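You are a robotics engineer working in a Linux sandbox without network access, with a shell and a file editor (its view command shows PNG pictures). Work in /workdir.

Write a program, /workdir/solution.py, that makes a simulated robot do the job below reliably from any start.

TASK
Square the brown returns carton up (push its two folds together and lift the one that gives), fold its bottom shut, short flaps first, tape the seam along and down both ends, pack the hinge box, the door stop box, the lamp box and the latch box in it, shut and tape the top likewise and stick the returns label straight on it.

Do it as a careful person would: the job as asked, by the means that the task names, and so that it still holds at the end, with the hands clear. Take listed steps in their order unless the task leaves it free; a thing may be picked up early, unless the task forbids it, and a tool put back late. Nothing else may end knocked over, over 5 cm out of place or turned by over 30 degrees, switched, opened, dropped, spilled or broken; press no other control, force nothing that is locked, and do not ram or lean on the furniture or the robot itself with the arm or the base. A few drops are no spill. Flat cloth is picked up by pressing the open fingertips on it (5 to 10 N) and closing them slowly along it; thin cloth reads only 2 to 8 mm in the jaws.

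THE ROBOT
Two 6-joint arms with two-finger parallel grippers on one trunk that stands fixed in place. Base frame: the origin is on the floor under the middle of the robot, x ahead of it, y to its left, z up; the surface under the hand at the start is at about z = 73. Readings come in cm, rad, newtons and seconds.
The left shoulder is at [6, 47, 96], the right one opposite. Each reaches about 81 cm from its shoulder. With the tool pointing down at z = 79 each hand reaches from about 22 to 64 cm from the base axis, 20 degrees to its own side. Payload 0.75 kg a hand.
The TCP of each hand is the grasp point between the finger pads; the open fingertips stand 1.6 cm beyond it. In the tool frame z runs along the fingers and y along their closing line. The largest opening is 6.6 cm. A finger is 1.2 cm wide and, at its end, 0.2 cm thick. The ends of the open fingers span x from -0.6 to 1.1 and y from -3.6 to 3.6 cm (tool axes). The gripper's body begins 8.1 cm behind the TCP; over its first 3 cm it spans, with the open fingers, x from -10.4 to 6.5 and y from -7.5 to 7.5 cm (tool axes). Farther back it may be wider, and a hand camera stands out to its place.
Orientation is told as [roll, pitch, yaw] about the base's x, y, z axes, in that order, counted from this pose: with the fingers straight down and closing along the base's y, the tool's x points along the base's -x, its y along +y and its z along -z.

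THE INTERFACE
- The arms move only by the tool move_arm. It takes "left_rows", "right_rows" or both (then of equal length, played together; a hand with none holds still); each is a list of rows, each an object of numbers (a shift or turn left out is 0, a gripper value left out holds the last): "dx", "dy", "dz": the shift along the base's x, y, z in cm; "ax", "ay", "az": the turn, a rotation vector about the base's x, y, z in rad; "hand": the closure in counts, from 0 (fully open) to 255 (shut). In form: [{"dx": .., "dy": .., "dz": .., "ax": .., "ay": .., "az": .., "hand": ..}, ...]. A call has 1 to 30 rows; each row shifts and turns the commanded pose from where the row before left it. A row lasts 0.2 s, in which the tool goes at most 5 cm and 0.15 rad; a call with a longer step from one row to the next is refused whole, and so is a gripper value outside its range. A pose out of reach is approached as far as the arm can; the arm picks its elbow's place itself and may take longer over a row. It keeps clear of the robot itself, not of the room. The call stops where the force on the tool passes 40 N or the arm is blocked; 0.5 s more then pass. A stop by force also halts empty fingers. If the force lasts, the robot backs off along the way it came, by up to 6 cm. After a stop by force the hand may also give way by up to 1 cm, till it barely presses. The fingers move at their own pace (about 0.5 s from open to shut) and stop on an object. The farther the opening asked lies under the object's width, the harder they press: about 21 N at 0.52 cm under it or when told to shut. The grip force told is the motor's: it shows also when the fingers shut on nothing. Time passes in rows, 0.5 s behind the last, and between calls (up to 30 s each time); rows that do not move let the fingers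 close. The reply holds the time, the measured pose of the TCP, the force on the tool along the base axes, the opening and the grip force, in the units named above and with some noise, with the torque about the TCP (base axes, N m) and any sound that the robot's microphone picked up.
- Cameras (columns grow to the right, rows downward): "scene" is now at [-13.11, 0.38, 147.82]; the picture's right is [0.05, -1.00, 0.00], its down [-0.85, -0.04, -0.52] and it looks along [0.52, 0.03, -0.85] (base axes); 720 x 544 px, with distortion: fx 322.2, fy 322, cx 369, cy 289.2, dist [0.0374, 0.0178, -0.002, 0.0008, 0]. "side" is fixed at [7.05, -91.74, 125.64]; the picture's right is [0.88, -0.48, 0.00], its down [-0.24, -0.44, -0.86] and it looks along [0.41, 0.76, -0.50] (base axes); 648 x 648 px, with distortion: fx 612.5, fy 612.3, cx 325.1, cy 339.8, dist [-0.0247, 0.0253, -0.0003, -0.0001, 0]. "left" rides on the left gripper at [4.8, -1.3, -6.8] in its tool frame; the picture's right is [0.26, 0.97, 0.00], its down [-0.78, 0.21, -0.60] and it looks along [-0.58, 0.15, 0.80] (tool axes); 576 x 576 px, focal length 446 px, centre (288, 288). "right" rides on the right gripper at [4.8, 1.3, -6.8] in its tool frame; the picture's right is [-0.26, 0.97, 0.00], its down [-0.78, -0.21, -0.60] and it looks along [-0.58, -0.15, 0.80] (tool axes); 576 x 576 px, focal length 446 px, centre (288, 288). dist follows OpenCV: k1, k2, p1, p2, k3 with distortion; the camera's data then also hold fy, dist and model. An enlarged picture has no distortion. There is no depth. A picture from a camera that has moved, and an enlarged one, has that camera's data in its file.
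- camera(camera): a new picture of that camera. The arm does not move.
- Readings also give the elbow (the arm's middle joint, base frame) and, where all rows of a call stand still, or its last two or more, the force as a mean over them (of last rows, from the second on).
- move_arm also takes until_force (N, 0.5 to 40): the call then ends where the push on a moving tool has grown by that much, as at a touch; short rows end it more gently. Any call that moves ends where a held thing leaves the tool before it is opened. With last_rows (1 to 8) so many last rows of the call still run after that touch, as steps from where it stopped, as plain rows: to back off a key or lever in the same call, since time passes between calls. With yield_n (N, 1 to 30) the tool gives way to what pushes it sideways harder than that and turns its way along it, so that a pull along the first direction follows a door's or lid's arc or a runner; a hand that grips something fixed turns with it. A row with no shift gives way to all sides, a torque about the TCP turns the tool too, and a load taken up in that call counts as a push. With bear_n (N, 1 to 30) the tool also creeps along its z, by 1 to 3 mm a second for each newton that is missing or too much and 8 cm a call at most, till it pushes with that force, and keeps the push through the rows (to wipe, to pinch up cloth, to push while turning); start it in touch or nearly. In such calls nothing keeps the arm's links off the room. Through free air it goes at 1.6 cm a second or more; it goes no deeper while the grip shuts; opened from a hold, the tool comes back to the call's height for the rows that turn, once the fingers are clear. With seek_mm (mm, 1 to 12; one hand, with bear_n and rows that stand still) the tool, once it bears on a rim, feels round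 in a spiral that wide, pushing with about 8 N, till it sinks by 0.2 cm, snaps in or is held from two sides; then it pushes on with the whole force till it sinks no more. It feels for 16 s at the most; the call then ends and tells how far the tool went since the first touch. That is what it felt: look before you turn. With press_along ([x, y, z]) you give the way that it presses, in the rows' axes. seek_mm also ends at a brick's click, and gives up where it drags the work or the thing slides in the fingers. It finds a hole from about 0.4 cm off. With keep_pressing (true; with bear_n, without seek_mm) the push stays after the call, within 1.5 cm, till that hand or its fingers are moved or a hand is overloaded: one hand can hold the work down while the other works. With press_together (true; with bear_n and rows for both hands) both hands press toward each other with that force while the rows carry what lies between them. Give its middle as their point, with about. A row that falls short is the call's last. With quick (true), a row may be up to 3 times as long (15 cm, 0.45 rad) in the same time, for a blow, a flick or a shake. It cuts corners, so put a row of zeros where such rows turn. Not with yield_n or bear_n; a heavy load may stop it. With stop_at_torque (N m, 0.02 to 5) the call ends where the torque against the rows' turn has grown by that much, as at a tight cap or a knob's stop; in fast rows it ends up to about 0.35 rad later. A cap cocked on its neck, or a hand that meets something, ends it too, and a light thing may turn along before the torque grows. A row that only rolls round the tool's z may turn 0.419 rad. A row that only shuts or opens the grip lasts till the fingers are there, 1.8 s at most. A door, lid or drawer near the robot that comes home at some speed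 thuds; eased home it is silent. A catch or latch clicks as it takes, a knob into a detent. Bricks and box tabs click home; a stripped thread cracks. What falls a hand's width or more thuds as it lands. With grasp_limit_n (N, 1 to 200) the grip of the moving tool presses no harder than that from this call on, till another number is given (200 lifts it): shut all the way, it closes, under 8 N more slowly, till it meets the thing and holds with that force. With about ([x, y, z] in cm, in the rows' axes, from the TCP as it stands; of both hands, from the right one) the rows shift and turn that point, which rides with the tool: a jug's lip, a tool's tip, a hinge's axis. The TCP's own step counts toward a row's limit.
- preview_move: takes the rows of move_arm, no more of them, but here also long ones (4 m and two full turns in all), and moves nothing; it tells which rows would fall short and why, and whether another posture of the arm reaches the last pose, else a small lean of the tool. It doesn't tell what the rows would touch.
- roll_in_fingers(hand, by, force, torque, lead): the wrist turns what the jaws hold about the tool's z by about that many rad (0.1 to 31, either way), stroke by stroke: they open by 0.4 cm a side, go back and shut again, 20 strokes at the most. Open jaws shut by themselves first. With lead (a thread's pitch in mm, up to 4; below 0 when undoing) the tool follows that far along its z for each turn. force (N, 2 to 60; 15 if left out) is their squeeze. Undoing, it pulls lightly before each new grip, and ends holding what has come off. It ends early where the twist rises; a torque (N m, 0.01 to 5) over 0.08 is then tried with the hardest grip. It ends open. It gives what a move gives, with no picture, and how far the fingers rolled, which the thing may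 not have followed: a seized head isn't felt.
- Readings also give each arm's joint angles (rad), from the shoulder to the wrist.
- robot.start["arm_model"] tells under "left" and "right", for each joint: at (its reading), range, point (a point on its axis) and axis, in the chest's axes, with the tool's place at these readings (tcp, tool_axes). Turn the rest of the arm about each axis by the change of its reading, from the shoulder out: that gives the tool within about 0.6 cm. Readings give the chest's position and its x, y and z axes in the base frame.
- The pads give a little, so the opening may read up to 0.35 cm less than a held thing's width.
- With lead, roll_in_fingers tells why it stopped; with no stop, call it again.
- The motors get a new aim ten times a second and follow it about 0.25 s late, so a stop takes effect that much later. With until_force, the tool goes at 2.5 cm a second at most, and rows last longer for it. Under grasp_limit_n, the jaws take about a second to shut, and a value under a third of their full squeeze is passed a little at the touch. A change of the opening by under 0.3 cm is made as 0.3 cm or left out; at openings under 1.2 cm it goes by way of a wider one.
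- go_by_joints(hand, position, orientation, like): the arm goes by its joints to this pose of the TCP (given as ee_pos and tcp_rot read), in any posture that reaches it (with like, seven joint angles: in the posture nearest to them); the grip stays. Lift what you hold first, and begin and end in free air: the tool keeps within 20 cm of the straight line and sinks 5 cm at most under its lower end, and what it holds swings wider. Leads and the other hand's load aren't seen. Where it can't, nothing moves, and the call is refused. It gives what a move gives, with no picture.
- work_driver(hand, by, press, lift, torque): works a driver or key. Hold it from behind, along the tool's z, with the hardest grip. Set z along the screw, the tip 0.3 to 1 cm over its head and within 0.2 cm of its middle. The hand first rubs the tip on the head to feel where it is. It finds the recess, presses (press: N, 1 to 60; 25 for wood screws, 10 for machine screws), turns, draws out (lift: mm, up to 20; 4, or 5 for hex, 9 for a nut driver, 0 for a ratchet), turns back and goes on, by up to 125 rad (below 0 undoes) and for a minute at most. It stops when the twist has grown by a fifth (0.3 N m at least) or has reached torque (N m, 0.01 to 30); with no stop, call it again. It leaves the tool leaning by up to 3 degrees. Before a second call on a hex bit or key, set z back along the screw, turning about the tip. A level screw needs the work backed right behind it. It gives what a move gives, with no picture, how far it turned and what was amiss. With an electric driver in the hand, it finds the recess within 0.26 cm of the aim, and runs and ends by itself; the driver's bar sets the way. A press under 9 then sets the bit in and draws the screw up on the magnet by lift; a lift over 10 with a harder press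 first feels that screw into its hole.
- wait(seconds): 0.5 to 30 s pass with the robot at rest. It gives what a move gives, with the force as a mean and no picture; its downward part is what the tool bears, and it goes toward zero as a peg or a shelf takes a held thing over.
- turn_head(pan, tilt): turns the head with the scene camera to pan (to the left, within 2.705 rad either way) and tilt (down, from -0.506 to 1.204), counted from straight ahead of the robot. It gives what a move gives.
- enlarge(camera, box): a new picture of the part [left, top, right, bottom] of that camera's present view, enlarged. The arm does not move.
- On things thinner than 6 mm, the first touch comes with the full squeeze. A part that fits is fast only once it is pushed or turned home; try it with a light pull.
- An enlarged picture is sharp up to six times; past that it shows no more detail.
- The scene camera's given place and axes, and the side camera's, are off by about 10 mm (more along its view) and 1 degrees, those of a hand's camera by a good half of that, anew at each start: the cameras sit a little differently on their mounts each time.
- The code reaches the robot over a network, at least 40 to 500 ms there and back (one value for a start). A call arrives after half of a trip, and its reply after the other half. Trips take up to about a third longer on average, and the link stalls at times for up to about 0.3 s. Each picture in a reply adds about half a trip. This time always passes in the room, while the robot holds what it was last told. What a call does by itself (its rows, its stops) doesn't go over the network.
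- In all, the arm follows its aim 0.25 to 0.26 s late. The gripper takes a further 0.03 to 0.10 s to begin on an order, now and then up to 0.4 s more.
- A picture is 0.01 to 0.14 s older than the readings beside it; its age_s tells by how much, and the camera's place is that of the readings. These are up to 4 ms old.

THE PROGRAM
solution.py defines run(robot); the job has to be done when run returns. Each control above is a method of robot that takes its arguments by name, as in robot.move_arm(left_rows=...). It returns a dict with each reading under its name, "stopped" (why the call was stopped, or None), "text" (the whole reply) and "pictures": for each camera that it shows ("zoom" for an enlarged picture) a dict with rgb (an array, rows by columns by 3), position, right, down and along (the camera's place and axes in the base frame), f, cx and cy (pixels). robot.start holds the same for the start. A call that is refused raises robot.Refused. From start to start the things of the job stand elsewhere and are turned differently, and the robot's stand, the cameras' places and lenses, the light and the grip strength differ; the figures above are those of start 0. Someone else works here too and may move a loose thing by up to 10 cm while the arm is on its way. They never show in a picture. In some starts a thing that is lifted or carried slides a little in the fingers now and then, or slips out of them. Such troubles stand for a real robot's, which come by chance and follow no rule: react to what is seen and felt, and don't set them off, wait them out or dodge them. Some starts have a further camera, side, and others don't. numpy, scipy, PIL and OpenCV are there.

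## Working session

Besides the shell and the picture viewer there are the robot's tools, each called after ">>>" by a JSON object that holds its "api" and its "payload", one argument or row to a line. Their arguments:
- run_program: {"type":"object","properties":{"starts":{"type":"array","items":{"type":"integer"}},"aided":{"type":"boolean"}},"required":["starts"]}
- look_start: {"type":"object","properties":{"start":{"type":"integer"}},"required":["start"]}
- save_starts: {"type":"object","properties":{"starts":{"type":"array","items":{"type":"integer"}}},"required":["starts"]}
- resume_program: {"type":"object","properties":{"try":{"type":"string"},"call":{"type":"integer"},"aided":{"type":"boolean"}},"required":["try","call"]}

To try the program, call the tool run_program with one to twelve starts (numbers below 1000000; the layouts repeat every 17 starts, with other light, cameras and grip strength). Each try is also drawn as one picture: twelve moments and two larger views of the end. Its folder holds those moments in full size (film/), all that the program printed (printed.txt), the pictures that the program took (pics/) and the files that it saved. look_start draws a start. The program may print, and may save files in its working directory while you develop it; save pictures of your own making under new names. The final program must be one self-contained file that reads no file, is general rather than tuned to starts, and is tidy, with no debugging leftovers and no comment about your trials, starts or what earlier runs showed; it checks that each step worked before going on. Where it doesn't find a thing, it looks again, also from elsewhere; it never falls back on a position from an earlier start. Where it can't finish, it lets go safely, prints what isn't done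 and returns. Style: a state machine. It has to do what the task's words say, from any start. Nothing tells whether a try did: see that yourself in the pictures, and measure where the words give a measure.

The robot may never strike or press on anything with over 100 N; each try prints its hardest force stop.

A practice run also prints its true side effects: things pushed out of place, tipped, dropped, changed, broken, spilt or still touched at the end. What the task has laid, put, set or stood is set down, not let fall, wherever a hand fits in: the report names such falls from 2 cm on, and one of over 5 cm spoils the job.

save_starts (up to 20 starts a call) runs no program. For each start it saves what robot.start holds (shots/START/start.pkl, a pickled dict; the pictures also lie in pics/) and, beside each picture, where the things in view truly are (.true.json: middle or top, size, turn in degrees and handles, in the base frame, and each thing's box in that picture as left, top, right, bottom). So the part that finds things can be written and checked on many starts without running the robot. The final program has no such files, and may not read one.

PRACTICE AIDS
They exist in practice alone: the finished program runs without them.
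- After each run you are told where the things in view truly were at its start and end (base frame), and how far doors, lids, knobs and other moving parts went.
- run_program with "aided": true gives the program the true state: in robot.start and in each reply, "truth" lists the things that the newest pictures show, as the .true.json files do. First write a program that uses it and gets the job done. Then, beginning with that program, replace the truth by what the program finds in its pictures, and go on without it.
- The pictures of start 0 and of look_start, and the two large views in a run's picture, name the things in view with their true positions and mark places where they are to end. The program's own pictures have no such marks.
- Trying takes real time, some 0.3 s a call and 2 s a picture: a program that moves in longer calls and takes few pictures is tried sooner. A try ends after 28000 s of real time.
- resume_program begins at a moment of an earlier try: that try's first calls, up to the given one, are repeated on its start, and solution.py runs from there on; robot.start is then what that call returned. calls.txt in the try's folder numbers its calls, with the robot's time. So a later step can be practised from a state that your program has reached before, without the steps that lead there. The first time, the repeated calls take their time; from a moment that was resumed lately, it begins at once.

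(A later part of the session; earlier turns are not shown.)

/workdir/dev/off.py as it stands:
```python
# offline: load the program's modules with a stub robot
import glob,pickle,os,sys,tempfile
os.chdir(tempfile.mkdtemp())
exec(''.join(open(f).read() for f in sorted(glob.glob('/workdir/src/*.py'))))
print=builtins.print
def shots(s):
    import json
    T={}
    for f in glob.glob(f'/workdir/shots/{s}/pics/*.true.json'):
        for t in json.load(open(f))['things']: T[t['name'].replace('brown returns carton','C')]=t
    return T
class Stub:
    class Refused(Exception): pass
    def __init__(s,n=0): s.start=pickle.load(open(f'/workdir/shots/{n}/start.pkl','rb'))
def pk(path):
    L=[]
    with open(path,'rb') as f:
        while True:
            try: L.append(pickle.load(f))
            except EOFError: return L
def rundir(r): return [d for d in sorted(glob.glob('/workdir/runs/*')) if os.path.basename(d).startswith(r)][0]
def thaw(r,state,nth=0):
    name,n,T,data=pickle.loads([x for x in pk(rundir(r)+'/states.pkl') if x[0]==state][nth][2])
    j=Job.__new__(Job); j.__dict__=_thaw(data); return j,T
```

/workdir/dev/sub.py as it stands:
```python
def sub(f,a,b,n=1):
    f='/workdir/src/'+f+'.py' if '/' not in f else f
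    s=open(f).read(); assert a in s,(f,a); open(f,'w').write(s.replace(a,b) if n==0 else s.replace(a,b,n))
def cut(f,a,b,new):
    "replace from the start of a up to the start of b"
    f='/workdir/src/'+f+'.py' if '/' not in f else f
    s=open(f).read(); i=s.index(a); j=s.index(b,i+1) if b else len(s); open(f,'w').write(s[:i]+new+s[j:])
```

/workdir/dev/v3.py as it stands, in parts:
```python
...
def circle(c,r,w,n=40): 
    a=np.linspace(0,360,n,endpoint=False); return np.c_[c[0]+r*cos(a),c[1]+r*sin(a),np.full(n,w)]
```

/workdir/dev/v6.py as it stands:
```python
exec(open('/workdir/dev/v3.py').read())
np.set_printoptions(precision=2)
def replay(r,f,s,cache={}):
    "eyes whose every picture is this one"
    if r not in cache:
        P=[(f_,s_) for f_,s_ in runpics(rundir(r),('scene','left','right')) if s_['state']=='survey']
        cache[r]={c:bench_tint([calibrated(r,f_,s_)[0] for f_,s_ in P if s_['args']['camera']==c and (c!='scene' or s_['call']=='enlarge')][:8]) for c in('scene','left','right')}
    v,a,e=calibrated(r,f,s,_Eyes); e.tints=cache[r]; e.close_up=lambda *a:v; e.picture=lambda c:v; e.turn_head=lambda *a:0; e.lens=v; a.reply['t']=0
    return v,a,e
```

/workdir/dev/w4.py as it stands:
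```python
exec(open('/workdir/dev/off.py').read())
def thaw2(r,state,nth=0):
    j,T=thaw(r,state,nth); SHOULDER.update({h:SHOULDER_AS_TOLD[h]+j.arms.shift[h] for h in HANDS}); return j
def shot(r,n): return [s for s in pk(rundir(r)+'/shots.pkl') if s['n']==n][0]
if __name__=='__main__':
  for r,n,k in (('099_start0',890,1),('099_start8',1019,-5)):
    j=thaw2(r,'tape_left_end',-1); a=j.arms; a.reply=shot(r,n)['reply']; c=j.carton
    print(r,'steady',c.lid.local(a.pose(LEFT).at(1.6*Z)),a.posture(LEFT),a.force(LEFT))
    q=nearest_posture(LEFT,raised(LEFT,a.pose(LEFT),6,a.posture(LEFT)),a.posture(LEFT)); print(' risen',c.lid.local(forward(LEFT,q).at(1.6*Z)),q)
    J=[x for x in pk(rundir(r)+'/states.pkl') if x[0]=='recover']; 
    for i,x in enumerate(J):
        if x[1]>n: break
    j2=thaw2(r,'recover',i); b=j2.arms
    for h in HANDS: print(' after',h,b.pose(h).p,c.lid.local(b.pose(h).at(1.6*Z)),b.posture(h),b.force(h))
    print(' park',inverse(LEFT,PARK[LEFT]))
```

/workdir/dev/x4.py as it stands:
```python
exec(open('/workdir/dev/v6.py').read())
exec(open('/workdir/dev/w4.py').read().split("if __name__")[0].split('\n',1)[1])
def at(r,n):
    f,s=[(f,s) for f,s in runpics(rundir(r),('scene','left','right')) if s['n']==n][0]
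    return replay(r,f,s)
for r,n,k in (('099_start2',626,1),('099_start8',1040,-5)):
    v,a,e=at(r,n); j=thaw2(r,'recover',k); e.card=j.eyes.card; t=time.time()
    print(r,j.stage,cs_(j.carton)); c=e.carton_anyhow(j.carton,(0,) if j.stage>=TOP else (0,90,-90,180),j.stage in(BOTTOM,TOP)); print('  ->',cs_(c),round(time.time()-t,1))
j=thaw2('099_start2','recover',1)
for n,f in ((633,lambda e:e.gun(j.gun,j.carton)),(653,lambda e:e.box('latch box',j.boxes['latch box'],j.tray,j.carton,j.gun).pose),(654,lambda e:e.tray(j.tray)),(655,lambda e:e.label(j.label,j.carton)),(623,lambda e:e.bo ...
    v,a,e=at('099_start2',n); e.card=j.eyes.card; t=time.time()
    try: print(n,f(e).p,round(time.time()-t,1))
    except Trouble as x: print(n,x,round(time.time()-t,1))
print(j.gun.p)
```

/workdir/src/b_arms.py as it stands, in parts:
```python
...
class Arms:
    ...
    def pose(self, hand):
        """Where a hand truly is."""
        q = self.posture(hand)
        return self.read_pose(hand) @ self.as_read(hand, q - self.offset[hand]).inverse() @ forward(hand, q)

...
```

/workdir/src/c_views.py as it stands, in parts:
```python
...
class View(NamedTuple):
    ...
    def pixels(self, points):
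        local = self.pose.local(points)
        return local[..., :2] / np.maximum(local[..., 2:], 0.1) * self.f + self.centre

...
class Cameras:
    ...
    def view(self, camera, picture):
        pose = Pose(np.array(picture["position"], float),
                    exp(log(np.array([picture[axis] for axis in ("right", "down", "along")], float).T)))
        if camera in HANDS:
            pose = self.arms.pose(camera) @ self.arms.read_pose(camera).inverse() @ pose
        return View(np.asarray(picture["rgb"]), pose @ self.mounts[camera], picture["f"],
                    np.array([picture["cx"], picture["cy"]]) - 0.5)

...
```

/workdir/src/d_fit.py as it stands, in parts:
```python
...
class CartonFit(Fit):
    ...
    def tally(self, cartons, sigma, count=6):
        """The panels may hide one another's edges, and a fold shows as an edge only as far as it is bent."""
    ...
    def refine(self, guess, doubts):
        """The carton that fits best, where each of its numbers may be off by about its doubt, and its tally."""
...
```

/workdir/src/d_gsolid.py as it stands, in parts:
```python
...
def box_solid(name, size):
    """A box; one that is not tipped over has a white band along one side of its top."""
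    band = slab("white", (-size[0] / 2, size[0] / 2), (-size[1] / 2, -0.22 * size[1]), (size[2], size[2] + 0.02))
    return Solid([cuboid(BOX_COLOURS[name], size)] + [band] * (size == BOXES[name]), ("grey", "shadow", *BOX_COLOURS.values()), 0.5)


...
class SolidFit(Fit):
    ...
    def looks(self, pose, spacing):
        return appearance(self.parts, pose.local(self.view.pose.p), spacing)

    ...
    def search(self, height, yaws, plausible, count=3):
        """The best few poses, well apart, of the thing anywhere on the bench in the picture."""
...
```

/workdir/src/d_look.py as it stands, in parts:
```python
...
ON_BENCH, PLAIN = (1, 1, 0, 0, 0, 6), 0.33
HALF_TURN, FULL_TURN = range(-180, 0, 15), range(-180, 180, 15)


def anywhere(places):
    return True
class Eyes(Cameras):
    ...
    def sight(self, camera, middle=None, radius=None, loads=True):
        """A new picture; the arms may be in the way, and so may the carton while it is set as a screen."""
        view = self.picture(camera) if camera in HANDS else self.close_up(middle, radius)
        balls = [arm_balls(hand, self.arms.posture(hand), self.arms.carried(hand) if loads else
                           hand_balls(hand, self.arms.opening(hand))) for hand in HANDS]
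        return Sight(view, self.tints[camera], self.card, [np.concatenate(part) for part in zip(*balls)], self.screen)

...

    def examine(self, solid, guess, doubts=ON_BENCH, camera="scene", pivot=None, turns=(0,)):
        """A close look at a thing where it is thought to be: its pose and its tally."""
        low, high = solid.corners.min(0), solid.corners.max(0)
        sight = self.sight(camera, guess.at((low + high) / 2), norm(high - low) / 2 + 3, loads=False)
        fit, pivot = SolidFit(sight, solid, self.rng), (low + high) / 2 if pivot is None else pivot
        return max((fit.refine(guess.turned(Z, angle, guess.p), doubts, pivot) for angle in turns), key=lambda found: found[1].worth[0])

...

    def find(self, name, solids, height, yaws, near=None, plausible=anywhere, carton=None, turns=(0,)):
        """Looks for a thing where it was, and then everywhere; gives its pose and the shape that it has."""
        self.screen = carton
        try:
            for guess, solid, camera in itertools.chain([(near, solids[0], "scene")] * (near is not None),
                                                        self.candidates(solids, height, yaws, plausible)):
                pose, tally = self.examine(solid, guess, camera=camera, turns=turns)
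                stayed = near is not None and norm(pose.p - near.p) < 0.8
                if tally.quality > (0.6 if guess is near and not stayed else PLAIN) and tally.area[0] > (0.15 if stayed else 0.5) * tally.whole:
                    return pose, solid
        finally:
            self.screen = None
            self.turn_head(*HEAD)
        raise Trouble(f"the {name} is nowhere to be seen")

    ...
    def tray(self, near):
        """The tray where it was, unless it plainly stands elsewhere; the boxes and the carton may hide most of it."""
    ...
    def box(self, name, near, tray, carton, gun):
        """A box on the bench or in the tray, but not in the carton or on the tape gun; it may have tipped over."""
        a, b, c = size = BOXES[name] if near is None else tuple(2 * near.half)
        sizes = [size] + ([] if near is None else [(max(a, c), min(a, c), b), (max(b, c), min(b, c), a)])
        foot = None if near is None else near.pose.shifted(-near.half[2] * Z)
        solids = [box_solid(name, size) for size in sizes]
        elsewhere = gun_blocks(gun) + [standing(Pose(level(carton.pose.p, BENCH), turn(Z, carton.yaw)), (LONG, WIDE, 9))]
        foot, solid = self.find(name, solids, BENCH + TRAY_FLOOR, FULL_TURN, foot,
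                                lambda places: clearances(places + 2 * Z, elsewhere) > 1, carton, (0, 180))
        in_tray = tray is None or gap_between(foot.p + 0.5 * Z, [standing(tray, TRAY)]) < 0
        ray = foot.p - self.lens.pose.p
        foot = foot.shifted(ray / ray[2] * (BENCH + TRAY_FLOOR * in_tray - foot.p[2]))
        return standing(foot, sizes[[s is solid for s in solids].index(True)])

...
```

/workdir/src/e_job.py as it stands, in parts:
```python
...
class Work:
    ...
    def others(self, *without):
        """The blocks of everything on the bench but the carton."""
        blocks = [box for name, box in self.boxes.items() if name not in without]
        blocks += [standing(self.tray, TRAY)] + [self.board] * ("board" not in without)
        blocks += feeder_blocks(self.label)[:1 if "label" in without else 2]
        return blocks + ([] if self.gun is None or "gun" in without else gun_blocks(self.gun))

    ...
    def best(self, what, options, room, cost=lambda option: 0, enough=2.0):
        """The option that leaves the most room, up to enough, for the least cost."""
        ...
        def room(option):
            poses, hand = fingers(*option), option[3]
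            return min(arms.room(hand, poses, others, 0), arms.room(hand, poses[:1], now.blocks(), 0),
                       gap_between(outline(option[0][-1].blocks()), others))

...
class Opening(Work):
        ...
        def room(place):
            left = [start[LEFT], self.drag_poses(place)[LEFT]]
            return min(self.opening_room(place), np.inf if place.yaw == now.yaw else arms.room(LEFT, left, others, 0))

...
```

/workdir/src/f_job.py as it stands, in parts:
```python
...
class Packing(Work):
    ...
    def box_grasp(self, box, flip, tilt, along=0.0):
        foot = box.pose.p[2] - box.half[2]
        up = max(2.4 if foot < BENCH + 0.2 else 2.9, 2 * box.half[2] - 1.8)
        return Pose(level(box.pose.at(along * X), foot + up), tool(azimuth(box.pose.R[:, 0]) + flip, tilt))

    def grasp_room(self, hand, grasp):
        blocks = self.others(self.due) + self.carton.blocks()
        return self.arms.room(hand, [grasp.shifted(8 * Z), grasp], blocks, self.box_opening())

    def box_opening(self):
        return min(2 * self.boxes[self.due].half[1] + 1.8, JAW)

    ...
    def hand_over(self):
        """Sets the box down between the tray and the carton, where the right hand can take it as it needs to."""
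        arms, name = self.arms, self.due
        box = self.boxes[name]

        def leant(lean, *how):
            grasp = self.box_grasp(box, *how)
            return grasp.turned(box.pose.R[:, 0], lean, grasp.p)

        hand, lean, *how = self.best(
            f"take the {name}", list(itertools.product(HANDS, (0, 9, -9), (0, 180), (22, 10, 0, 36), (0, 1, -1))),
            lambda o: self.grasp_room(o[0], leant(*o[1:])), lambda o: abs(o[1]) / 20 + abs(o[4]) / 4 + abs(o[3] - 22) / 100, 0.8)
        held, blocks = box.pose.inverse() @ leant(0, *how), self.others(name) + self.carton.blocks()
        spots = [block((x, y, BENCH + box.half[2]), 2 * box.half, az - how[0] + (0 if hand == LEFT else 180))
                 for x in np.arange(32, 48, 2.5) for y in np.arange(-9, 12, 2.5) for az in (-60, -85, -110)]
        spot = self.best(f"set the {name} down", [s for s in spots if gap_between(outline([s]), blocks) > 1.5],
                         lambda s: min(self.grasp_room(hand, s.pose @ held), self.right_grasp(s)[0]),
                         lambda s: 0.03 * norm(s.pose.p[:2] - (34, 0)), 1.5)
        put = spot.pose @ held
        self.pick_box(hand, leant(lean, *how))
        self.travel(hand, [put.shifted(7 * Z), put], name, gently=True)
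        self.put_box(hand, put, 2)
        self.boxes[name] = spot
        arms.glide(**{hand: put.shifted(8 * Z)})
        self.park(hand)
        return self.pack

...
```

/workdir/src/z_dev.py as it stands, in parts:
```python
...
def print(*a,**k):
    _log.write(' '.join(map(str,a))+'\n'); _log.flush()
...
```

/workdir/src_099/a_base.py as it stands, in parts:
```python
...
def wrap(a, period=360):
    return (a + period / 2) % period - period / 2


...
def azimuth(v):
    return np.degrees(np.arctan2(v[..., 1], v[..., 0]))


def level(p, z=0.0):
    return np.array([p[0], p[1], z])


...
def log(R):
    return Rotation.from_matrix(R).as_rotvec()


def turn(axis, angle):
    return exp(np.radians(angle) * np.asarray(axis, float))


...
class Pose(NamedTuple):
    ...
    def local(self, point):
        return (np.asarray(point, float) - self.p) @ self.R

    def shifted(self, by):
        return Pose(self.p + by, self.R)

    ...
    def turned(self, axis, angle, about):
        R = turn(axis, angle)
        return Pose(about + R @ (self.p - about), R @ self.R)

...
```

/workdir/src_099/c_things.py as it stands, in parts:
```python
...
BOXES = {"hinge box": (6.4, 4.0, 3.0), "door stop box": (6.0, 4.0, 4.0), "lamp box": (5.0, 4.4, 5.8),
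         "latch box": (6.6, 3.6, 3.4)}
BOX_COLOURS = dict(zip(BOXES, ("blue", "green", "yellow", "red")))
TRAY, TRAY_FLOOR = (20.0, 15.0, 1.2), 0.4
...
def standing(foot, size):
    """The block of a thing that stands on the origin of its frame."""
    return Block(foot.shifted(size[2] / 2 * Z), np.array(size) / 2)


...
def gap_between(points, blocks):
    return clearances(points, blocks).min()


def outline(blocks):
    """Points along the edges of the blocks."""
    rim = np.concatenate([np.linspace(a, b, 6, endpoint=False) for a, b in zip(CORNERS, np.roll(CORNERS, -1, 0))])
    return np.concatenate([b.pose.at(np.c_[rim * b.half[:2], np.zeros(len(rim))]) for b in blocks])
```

View /workdir/v/a.png

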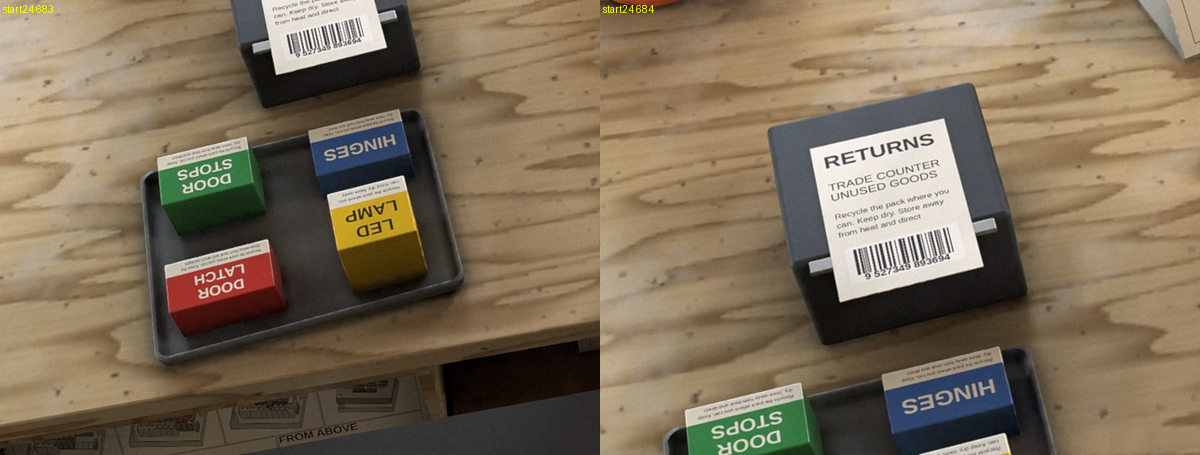

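```bash
cd /workdir; grep -a "hinge box" runs/104_start24/log.txt | sed 's/  */ /g' | cut -c1-120 | awk 'NR<=9 || NR>20' | head -16; cat > dev/x10.py <<'E'
import glob,re,numpy as np
E=[]
for f in glob.glob('/workdir/runs/10[0-4]*/log.txt'):
    for l in open(f,errors='ignore'):
        m=re.search(r'see n=(\d+) (\w*) (\w[\w ]* box).*q(\S+) a(\d+)/(\d+) err \((\S+) (\S+) (\S+)\)',l)
        if m and max(abs(float(m[7])),abs(float(m[8])))>.55: E.append((f.split('/')[3],*m.groups()))
print(len(E)); [print(*e) for e in E[:14]]
E
python3 dev/x10.py
```

```text
 see n=67 scene hinge box (40.9 8.2 73.4) -83 moved 0.2 q0.51 a18/32 err (-1.1 -0.1 0.5)
 see n=382 scene hinge box (40.9 8.2 73.4) -84 moved 0.0 q0.51 a17/32 err (-1.1 -0.1 0.5)
 see n=440 scene hinge box (40.9 8.2 73.4) -84 moved 0.0 q0.49 a17/32 err (-1.1 -0.1 0.4)
 see n=599 scene hinge box (40.9 8.2 73.4) 96 moved 0.0 q0.40 a21/32 err (-1.1 -0.1 0.5)
hand_over: there is no room to take the hinge box
 see n=602 scene hinge box (40.9 8.2 73.4) 96 moved 0.0 q0.41 a21/32 err (-1.1 -0.1 0.4)
 see n=610 scene hinge box (40.9 8.2 73.4) 96 moved 0.0 q0.40 a21/32 err (-1.1 -0.1 0.3)
hand_over: there is no room to take the hinge box
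 see n=613 scene hinge box (40.9 8.2 73.4) 96 moved 0.0 q0.40 a21/32 err (-1.1 -0.1 0.4)
 see n=657 scene hinge box (40.9 8.2 73.4) -83 moved 0.0 q0.52 a18/32 err (-1.1 -0.1 0.6)
 see n=665 scene hinge box (40.9 8.2 73.4) -84 moved 0.0 q0.51 a18/32 err (-1.1 -0.1 0.4)
hand_over: there is no room to take the hinge box
 see n=668 scene hinge box (40.9 8.2 73.4) 96 moved 0.0 q0.41 a21/32 err (-1.1 -0.1 0.4)
 see n=676 scene hinge box (40.9 8.2 73.4) -83 moved 0.0 q0.53 a18/32 err (-1.1 -0.1 0.6)
hand_over: there is no room to take the hinge box
 see n=679 scene hinge box (40.9 8.2 73.4) -84 moved 0.0 q0.52 a18/32 err (-1.1 -0.1 0.5)
32
104_start17 480 scene lamp box 0.42 31 38 0.0 -0.8 -8.3
104_start17 484 scene lamp box 0.41 30 38 -0.2 -0.8 -8.4
104_start12 837 scene lamp box 0.39 31 38 0.0 -0.7 -8.5
104_start12 841 scene lamp box 0.30 33 42 0.8 -0.9 -8.7
104_start12 842 scene lamp box 0.33 33 40 1.3 -0.9 -8.6
104_start12 858 scene lamp box 0.33 33 40 1.4 -0.9 -8.1
104_start12 862 scene lamp box 0.36 33 39 1.5 -0.9 -9.0
104_start12 869 left lamp box 0.51 14 34 0.7 -0.3 -11.4
104_start12 880 scene lamp box 0.32 32 40 1.6 -0.7 -8.8
104_start12 885 scene lamp box 0.30 4 41 25.6 13.7 2.5
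104_start12 899 scene lamp box 0.37 31 38 -0.3 -0.7 -8.4
104_start12 905 scene lamp box 0.40 31 38 0.0 -0.6 -8.3
104_start24 67 scene hinge box 0.51 18 32 -1.1 -0.1 0.5
104_start24 382 scene hinge box 0.51 17 32 -1.1 -0.1 0.5
```

```bash
cd /workdir; sed -i 's/E\[:14\]/[e for i,e in enumerate(E) if i==0 or e[0]!=E[i-1][0] or e[3]!=E[i-1][3]]/' dev/x10.py; python3 dev/x10.py; cat > dev/x11.py <<'E'
exec(open('/workdir/dev/x4.py').read().split("for r,n,k in")[0])
ims=[]
for r,n,name in (('104_start24',67,'hinge box'),('104_start17',480,'lamp box'),('104_start12',837,'lamp box')):
    v,a,e=at(r,n); e.card=thaw2(r,'open_up',0).eyes.card
    t=[x for x in shot(r,n)['truth'] if x['name']==name][0]; S=box_solid(name,BOXES[name]); s=e.sight('scene',None,None); F=SolidFit(s,S,e.rng)
    im=s.view.rgb.copy()
    for fl in (0,180):
        g=Pose(level(np.array(t['centre']),73.4),turn(Z,t['yaw']+fl)); ta=F.tally(F.looks(g,.5),g.p[None],g.R[None],FINE)
        p,tb=F.refine(g,ON_BENCH,np.array([0,0,BOXES[name][2]/2])); print(r,fl,'truth',np.ravel(ta[:4]),ta.worth,'refined',(p.p-g.p)[:2],round(wrap(azimuth(p.R[:,0])-t['yaw'],90)),np.ravel(tb[:4]),tb.worth)
    for q in s.view.pixels(F.looks(g,.5)[0]@g.R.T+g.p): cv2.circle(im,q.astype(int),1,(255,0,255),-1)
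    c=s.shades; m=np.uint8(255*np.clip(np.dstack([c[BOX_COLOURS[name]]+c['white'],c['white']+.4*c['grey'],c['white']+.6*c['shadow']]),0,1))
    ims.append(np.vstack([cv2.resize(i,(420,317)) for i in (im,m)]))
cv2.imwrite('/workdir/v/a.png',np.hstack(ims)[...,::-1])
E
python3 dev/x11.py
```

```text
32
104_start17 480 scene lamp box 0.42 31 38 0.0 -0.8 -8.3
104_start12 837 scene lamp box 0.39 31 38 0.0 -0.7 -8.5
104_start24 67 scene hinge box 0.51 18 32 -1.1 -0.1 0.5
104_start24 0 truth [15.72 27.27 19.84 47.83] [16.56] refined [-0.03  0.03] 0 [14.4  25.87 23.36 47.84] [19.55]
104_start24 180 truth [ 5.99 24.29 18.49 47.87] [11.32] refined [-1.14 -0.1 ] 0 [13.5  17.92 20.11 47.92] [15.92]
104_start17 0 truth [13.07 27.73  3.01 44.6 ] [-0.68] refined [-0.23 -0.81] -8 [13.69 30.51 18.5  44.45] [15.09]
104_start17 180 truth [ 8.64 25.7   1.52 44.54] [-3.93] refined [-0.11 -0.53] -9 [ 3.04 28.17 14.54 44.38] [6.88]
104_start12 0 truth [13.31 24.97  3.13 44.72] [-0.49] refined [-0.25 -0.71] -9 [12.48 30.63 16.43 44.56] [12.51]
104_start12 180 truth [ 8.75 24.92  2.38 44.65] [-3.05] refined [-0.24 -0.56] -7 [ 2.84 30.3  12.42 44.53] [4.65]
```

View /workdir/v/a.png

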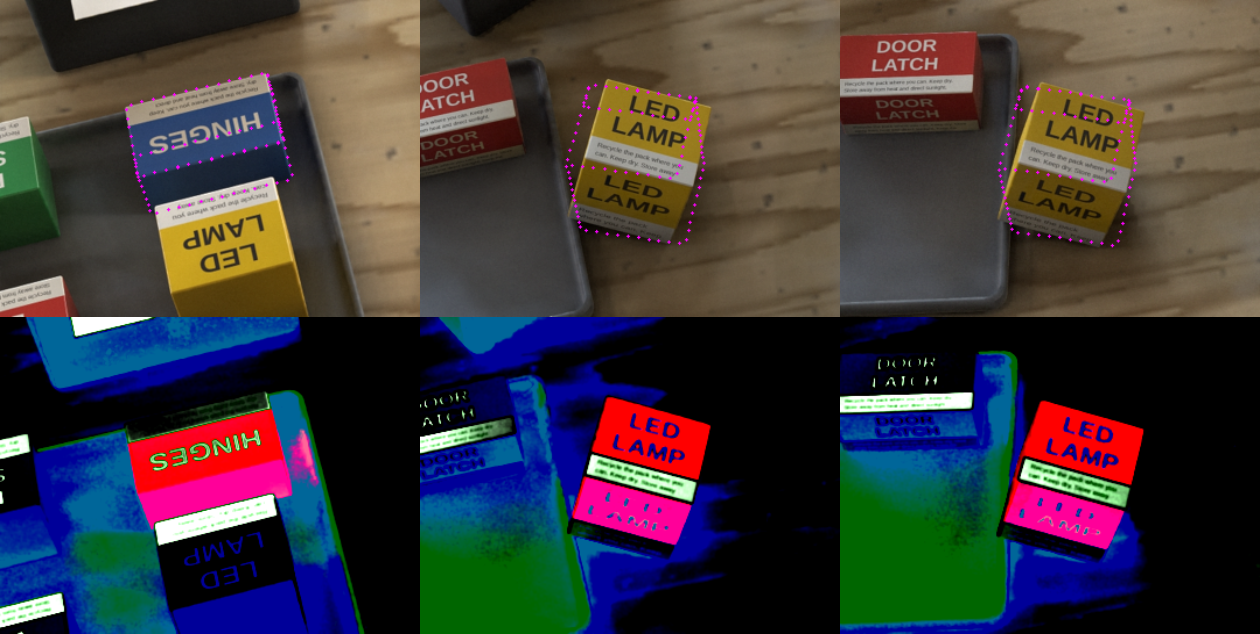

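```bash
cd /workdir; cat > dev/x12.py <<'E'
__name__='x'; exec(open('/workdir/dev/w4.py').read())
for r,n in (('104_start17',480),('104_start12',837)):
    S=pk(rundir(r)+'/states.pkl'); i=max(k for k,x in enumerate(S) if x[1]<n and x[0]=='hand_over'); nth=sum(x[0]=='hand_over' for x in S[:i]); j=thaw2(r,'hand_over',nth)
    k=thaw2(r,'pack',sum(x[0]=='pack' for x in S[:i+1])); b=k.boxes['lamp box']
    print(r,S[i][1],'tray',j.tray.p,round(azimuth(j.tray.R[:,0])),'box',j.boxes['lamp box'].pose.p,round(azimuth(j.boxes['lamp box'].pose.R[:,0])),'spot',b.pose.p,round(azimuth(b.pose.R[:,0])),'gap',gap_between(outline([b]),[standing(j.tray,TRAY)]),'grasp',j.boxes['lamp box'].pose.local(k.box_taken.p),(10*j.boxes['lamp box'].pose.R.T@k.box_taken.R[:,2]).round())
    print('  ',[(t['name'],t['centre'],t['yaw'],t['tilt']) for t in shot(r,n)['truth'] if t['name'] in('lamp box','spares tray')])
E
python3 dev/x12.py; grep -n "def outline" -A8 src/*.py;  grep -n "def gap_between" -A4 src/*.py
```

```text
104_start17 462 tray [34.8 11.4 73. ] -87 box [38.4 16.7 76.3] -86 spot [34.5 -1.5 75.9] -110 gap 1.7000000000000108 grasp [0.  0.  1.1] [ 4.  0. -9.]
   [('lamp box', [34.1, -1.7, 76.5], -111.0, 15)]
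104_start12 818 tray [35.2 10.4 73. ] 81 box [39.8 14.8 76.3] -98 spot [32.  -1.5 75.9] -110 gap 1.7000000000000108 grasp [0.  0.  1.1] [ 4. -0. -9.]
   [('lamp box', [31.5, -2.2, 76.5], -110.0, 16)]
src/c_things.py:157:def outline(blocks):
src/c_things.py-158-    """Points along the edges of the blocks."""
src/c_things.py-159-    rim = np.concatenate([np.linspace(a, b, 6, endpoint=False) for a, b in zip(CORNERS, np.roll(CORNERS, -1, 0))])
src/c_things.py-160-    return np.concatenate([b.pose.at(np.c_[rim * b.half[:2], np.zeros(len(rim))]) for b in blocks])
src/c_things.py:153:def gap_between(points, blocks):
src/c_things.py-154-    return clearances(points, blocks).min()
src/c_things.py-155-
src/c_things.py-156-
src/c_things.py-157-def outline(blocks):
```

```bash
cd /workdir; python3 - <<'E'
exec(open('/workdir/dev/sub.py').read())
sub('d_look','camera="scene", pivot=None, turns=(0,)):','camera="scene", pivot=None, starts=AS_IT_IS):')
sub('d_look','(fit.refine(guess.turned(Z, angle, guess.p), doubts, pivot) for angle in turns)','(fit.refine(guess @ start, doubts, pivot) for start in starts)')
sub('d_look','carton=None, turns=(0,)):','carton=None, starts=AS_IT_IS):')
sub('d_look','camera=camera, turns=turns)','camera=camera, starts=starts)')
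sub('d_look','> 1, carton, (0, 180))','> 1, carton, EITHER_WAY)')
sub('d_look','HALF_TURN, FULL_TURN = range(-180, 0, 15), range(-180, 180, 15)\n','''HALF_TURN, FULL_TURN = range(-180, 0, 15), range(-180, 180, 15)
AS_IT_IS = (Pose(np.zeros(3), np.eye(3)),)
EITHER_WAY = [Pose(aside * Y, turn(Z, angle)) for angle in (0, 180) for aside in (0, 1.1, -1.1)]
''')
sub('f_job','''        spot = self.best(f"set the {name} down", [s for s in spots if gap_between(outline([s]), blocks) > 1.5],
''','''        spots = [s for s in spots if gap_between(outline([s]) - (box.half[2] - 1) * Z, blocks) > 1.5]
        spot = self.best(f"set the {name} down", spots,
''')
E
cat > dev/x13.py <<'E'
exec(open('/workdir/dev/x4.py').read().split("for r,n,k in")[0])
r='104_start24'; j=thaw2(r,'hand_over',0); v,a,e=at(r,67); e.card=j.eyes.card; t=time.time()
b=e.box('hinge box',j.boxes['hinge box'],j.tray,j.carton,j.gun); print(b.pose.p,time.time()-t); j.boxes['hinge box']=b
def leant(box,lean,*how):
    g=j.box_grasp(box,*how); return g.turned(box.pose.R[:,0],lean,g.p)
box=j.boxes[j.due]; R=[]
for o in itertools.product(HANDS,(0,9,-9,16,-16),(0,180),(22,10,0,36,50),(0,1,-1)):
    R.append((j.grasp_room(o[0],leant(box,*o[1:])),o))
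R.sort(key=lambda r:-r[0])
names=[n for n in j.boxes if n!=j.due]+['tray','board','feeder','label']
for r,o in R[:8]:
    g=leant(box,*o[1:]); print(round(r,2),o,[f'{j.arms.room(o[0],[g.shifted(8*Z),g],[b],j.box_opening()):.1f}' for n,b in zip(names,j.others(j.due))])
E
python3 dev/x13.py
```

```text
[41.97  8.33 74.9 ] 1.9752459526062012
-0.35 ('left', -9, 0, 10, -1) ['3.0', '-0.3', '3.0', '-0.1', '3.0', '1.6', '-0.4']
-0.36 ('left', -9, 180, 10, -1) ['4.1', '-0.3', '5.3', '-0.1', '5.3', '1.6', '-0.4']
-0.36 ('left', -9, 0, 10, 0) ['3.4', '-0.3', '3.4', '-0.1', '3.4', '1.6', '-0.4']
-0.38 ('left', -9, 180, 10, 0) ['3.8', '-0.3', '5.1', '-0.1', '5.5', '1.6', '-0.4']
-0.38 ('left', -9, 0, 10, 1) ['3.7', '-0.3', '3.7', '-0.1', '3.7', '1.6', '-0.4']
-0.38 ('left', -9, 0, 0, -1) ['4.3', '-0.3', '4.3', '-0.1', '4.3', '1.7', '-0.4']
-0.38 ('left', -9, 180, 0, -1) ['4.3', '-0.3', '4.3', '-0.1', '4.3', '1.7', '-0.4']
-0.39 ('left', -9, 180, 10, 1) ['3.8', '-0.3', '4.3', '-0.1', '5.8', '1.6', '-0.4']
```

```bash
cd /workdir && python3 dev/names.py && wc -l src/*.py && cat dev/mx.py && cat dev/cfg.py
```

```text
undefined set() {'_replace'}
unused ['run']
long [535, 569, 1058, 1251, 1277, 1363, 1381, 1389, 1411, 1484, 1753, 1844, 1954, 2139, 2152, 2433, 2507] 2722
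   336 src/a_base.py
   309 src/b_arms.py
   160 src/c_things.py
   195 src/c_views.py
   172 src/d_fit.py
   141 src/d_gsolid.py
   191 src/d_look.py
   736 src/e_job.py
   350 src/f_job.py
   131 src/g_main.py
   149 src/z_dev.py
  2870 total
# mx.py [RUN STATE [NTH]] : solution.py = src/* + dev/cfg.py; with RUN, prepared for resuming at that state. EYES=1 uses the real eyes
import sys,glob,pickle,os
fs=[f for f in sorted(glob.glob('/workdir/src/*.py'))]
s=''.join(open(f).read() for f in fs)+open('/workdir/dev/cfg.py').read()
if len(sys.argv)>2:
    d=[d for d in sorted(glob.glob('/workdir/runs/*')) if os.path.basename(d).startswith(sys.argv[1])][0]; L=[]
    with open(d+'/states.pkl','rb') as f:
        while True:
            try: L.append(pickle.load(f))
            except EOFError: break
    name,n,b=[x for x in L if x[0]==sys.argv[2]][int(sys.argv[3]) if len(sys.argv)>3 else 0]
    s+=f'\nRESUME={b!r}\n'; t=[l for l in open(d+'/log.txt') if l.startswith(f'== {name} n={n} ')][0].split('t=')[1].strip(); print('resume',os.path.basename(d),'spy',n,'t',t,[l.strip() for l in open(d+'/calls.txt') if abs(float(l.split()[1])-float(t))<.75 and abs(int(l.split()[0])-n)<12])
open('/workdir/solution.py','w').write(s); compile(s,'s','exec')
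STOP=lambda n,j:n in('recover','set_upright'); LOOPS=14; RECOVER=True; TROUBLES=10
def hk(j):
    j.look(place=3,yaw=5); j.shove(j.carton.but(x=44,y=-17.5)); j.look(place=5,yaw=10); j.bring_home(); j.look(place=5,yaw=10); raise KeyError
HOOK={'lay_on_side':hk}
```

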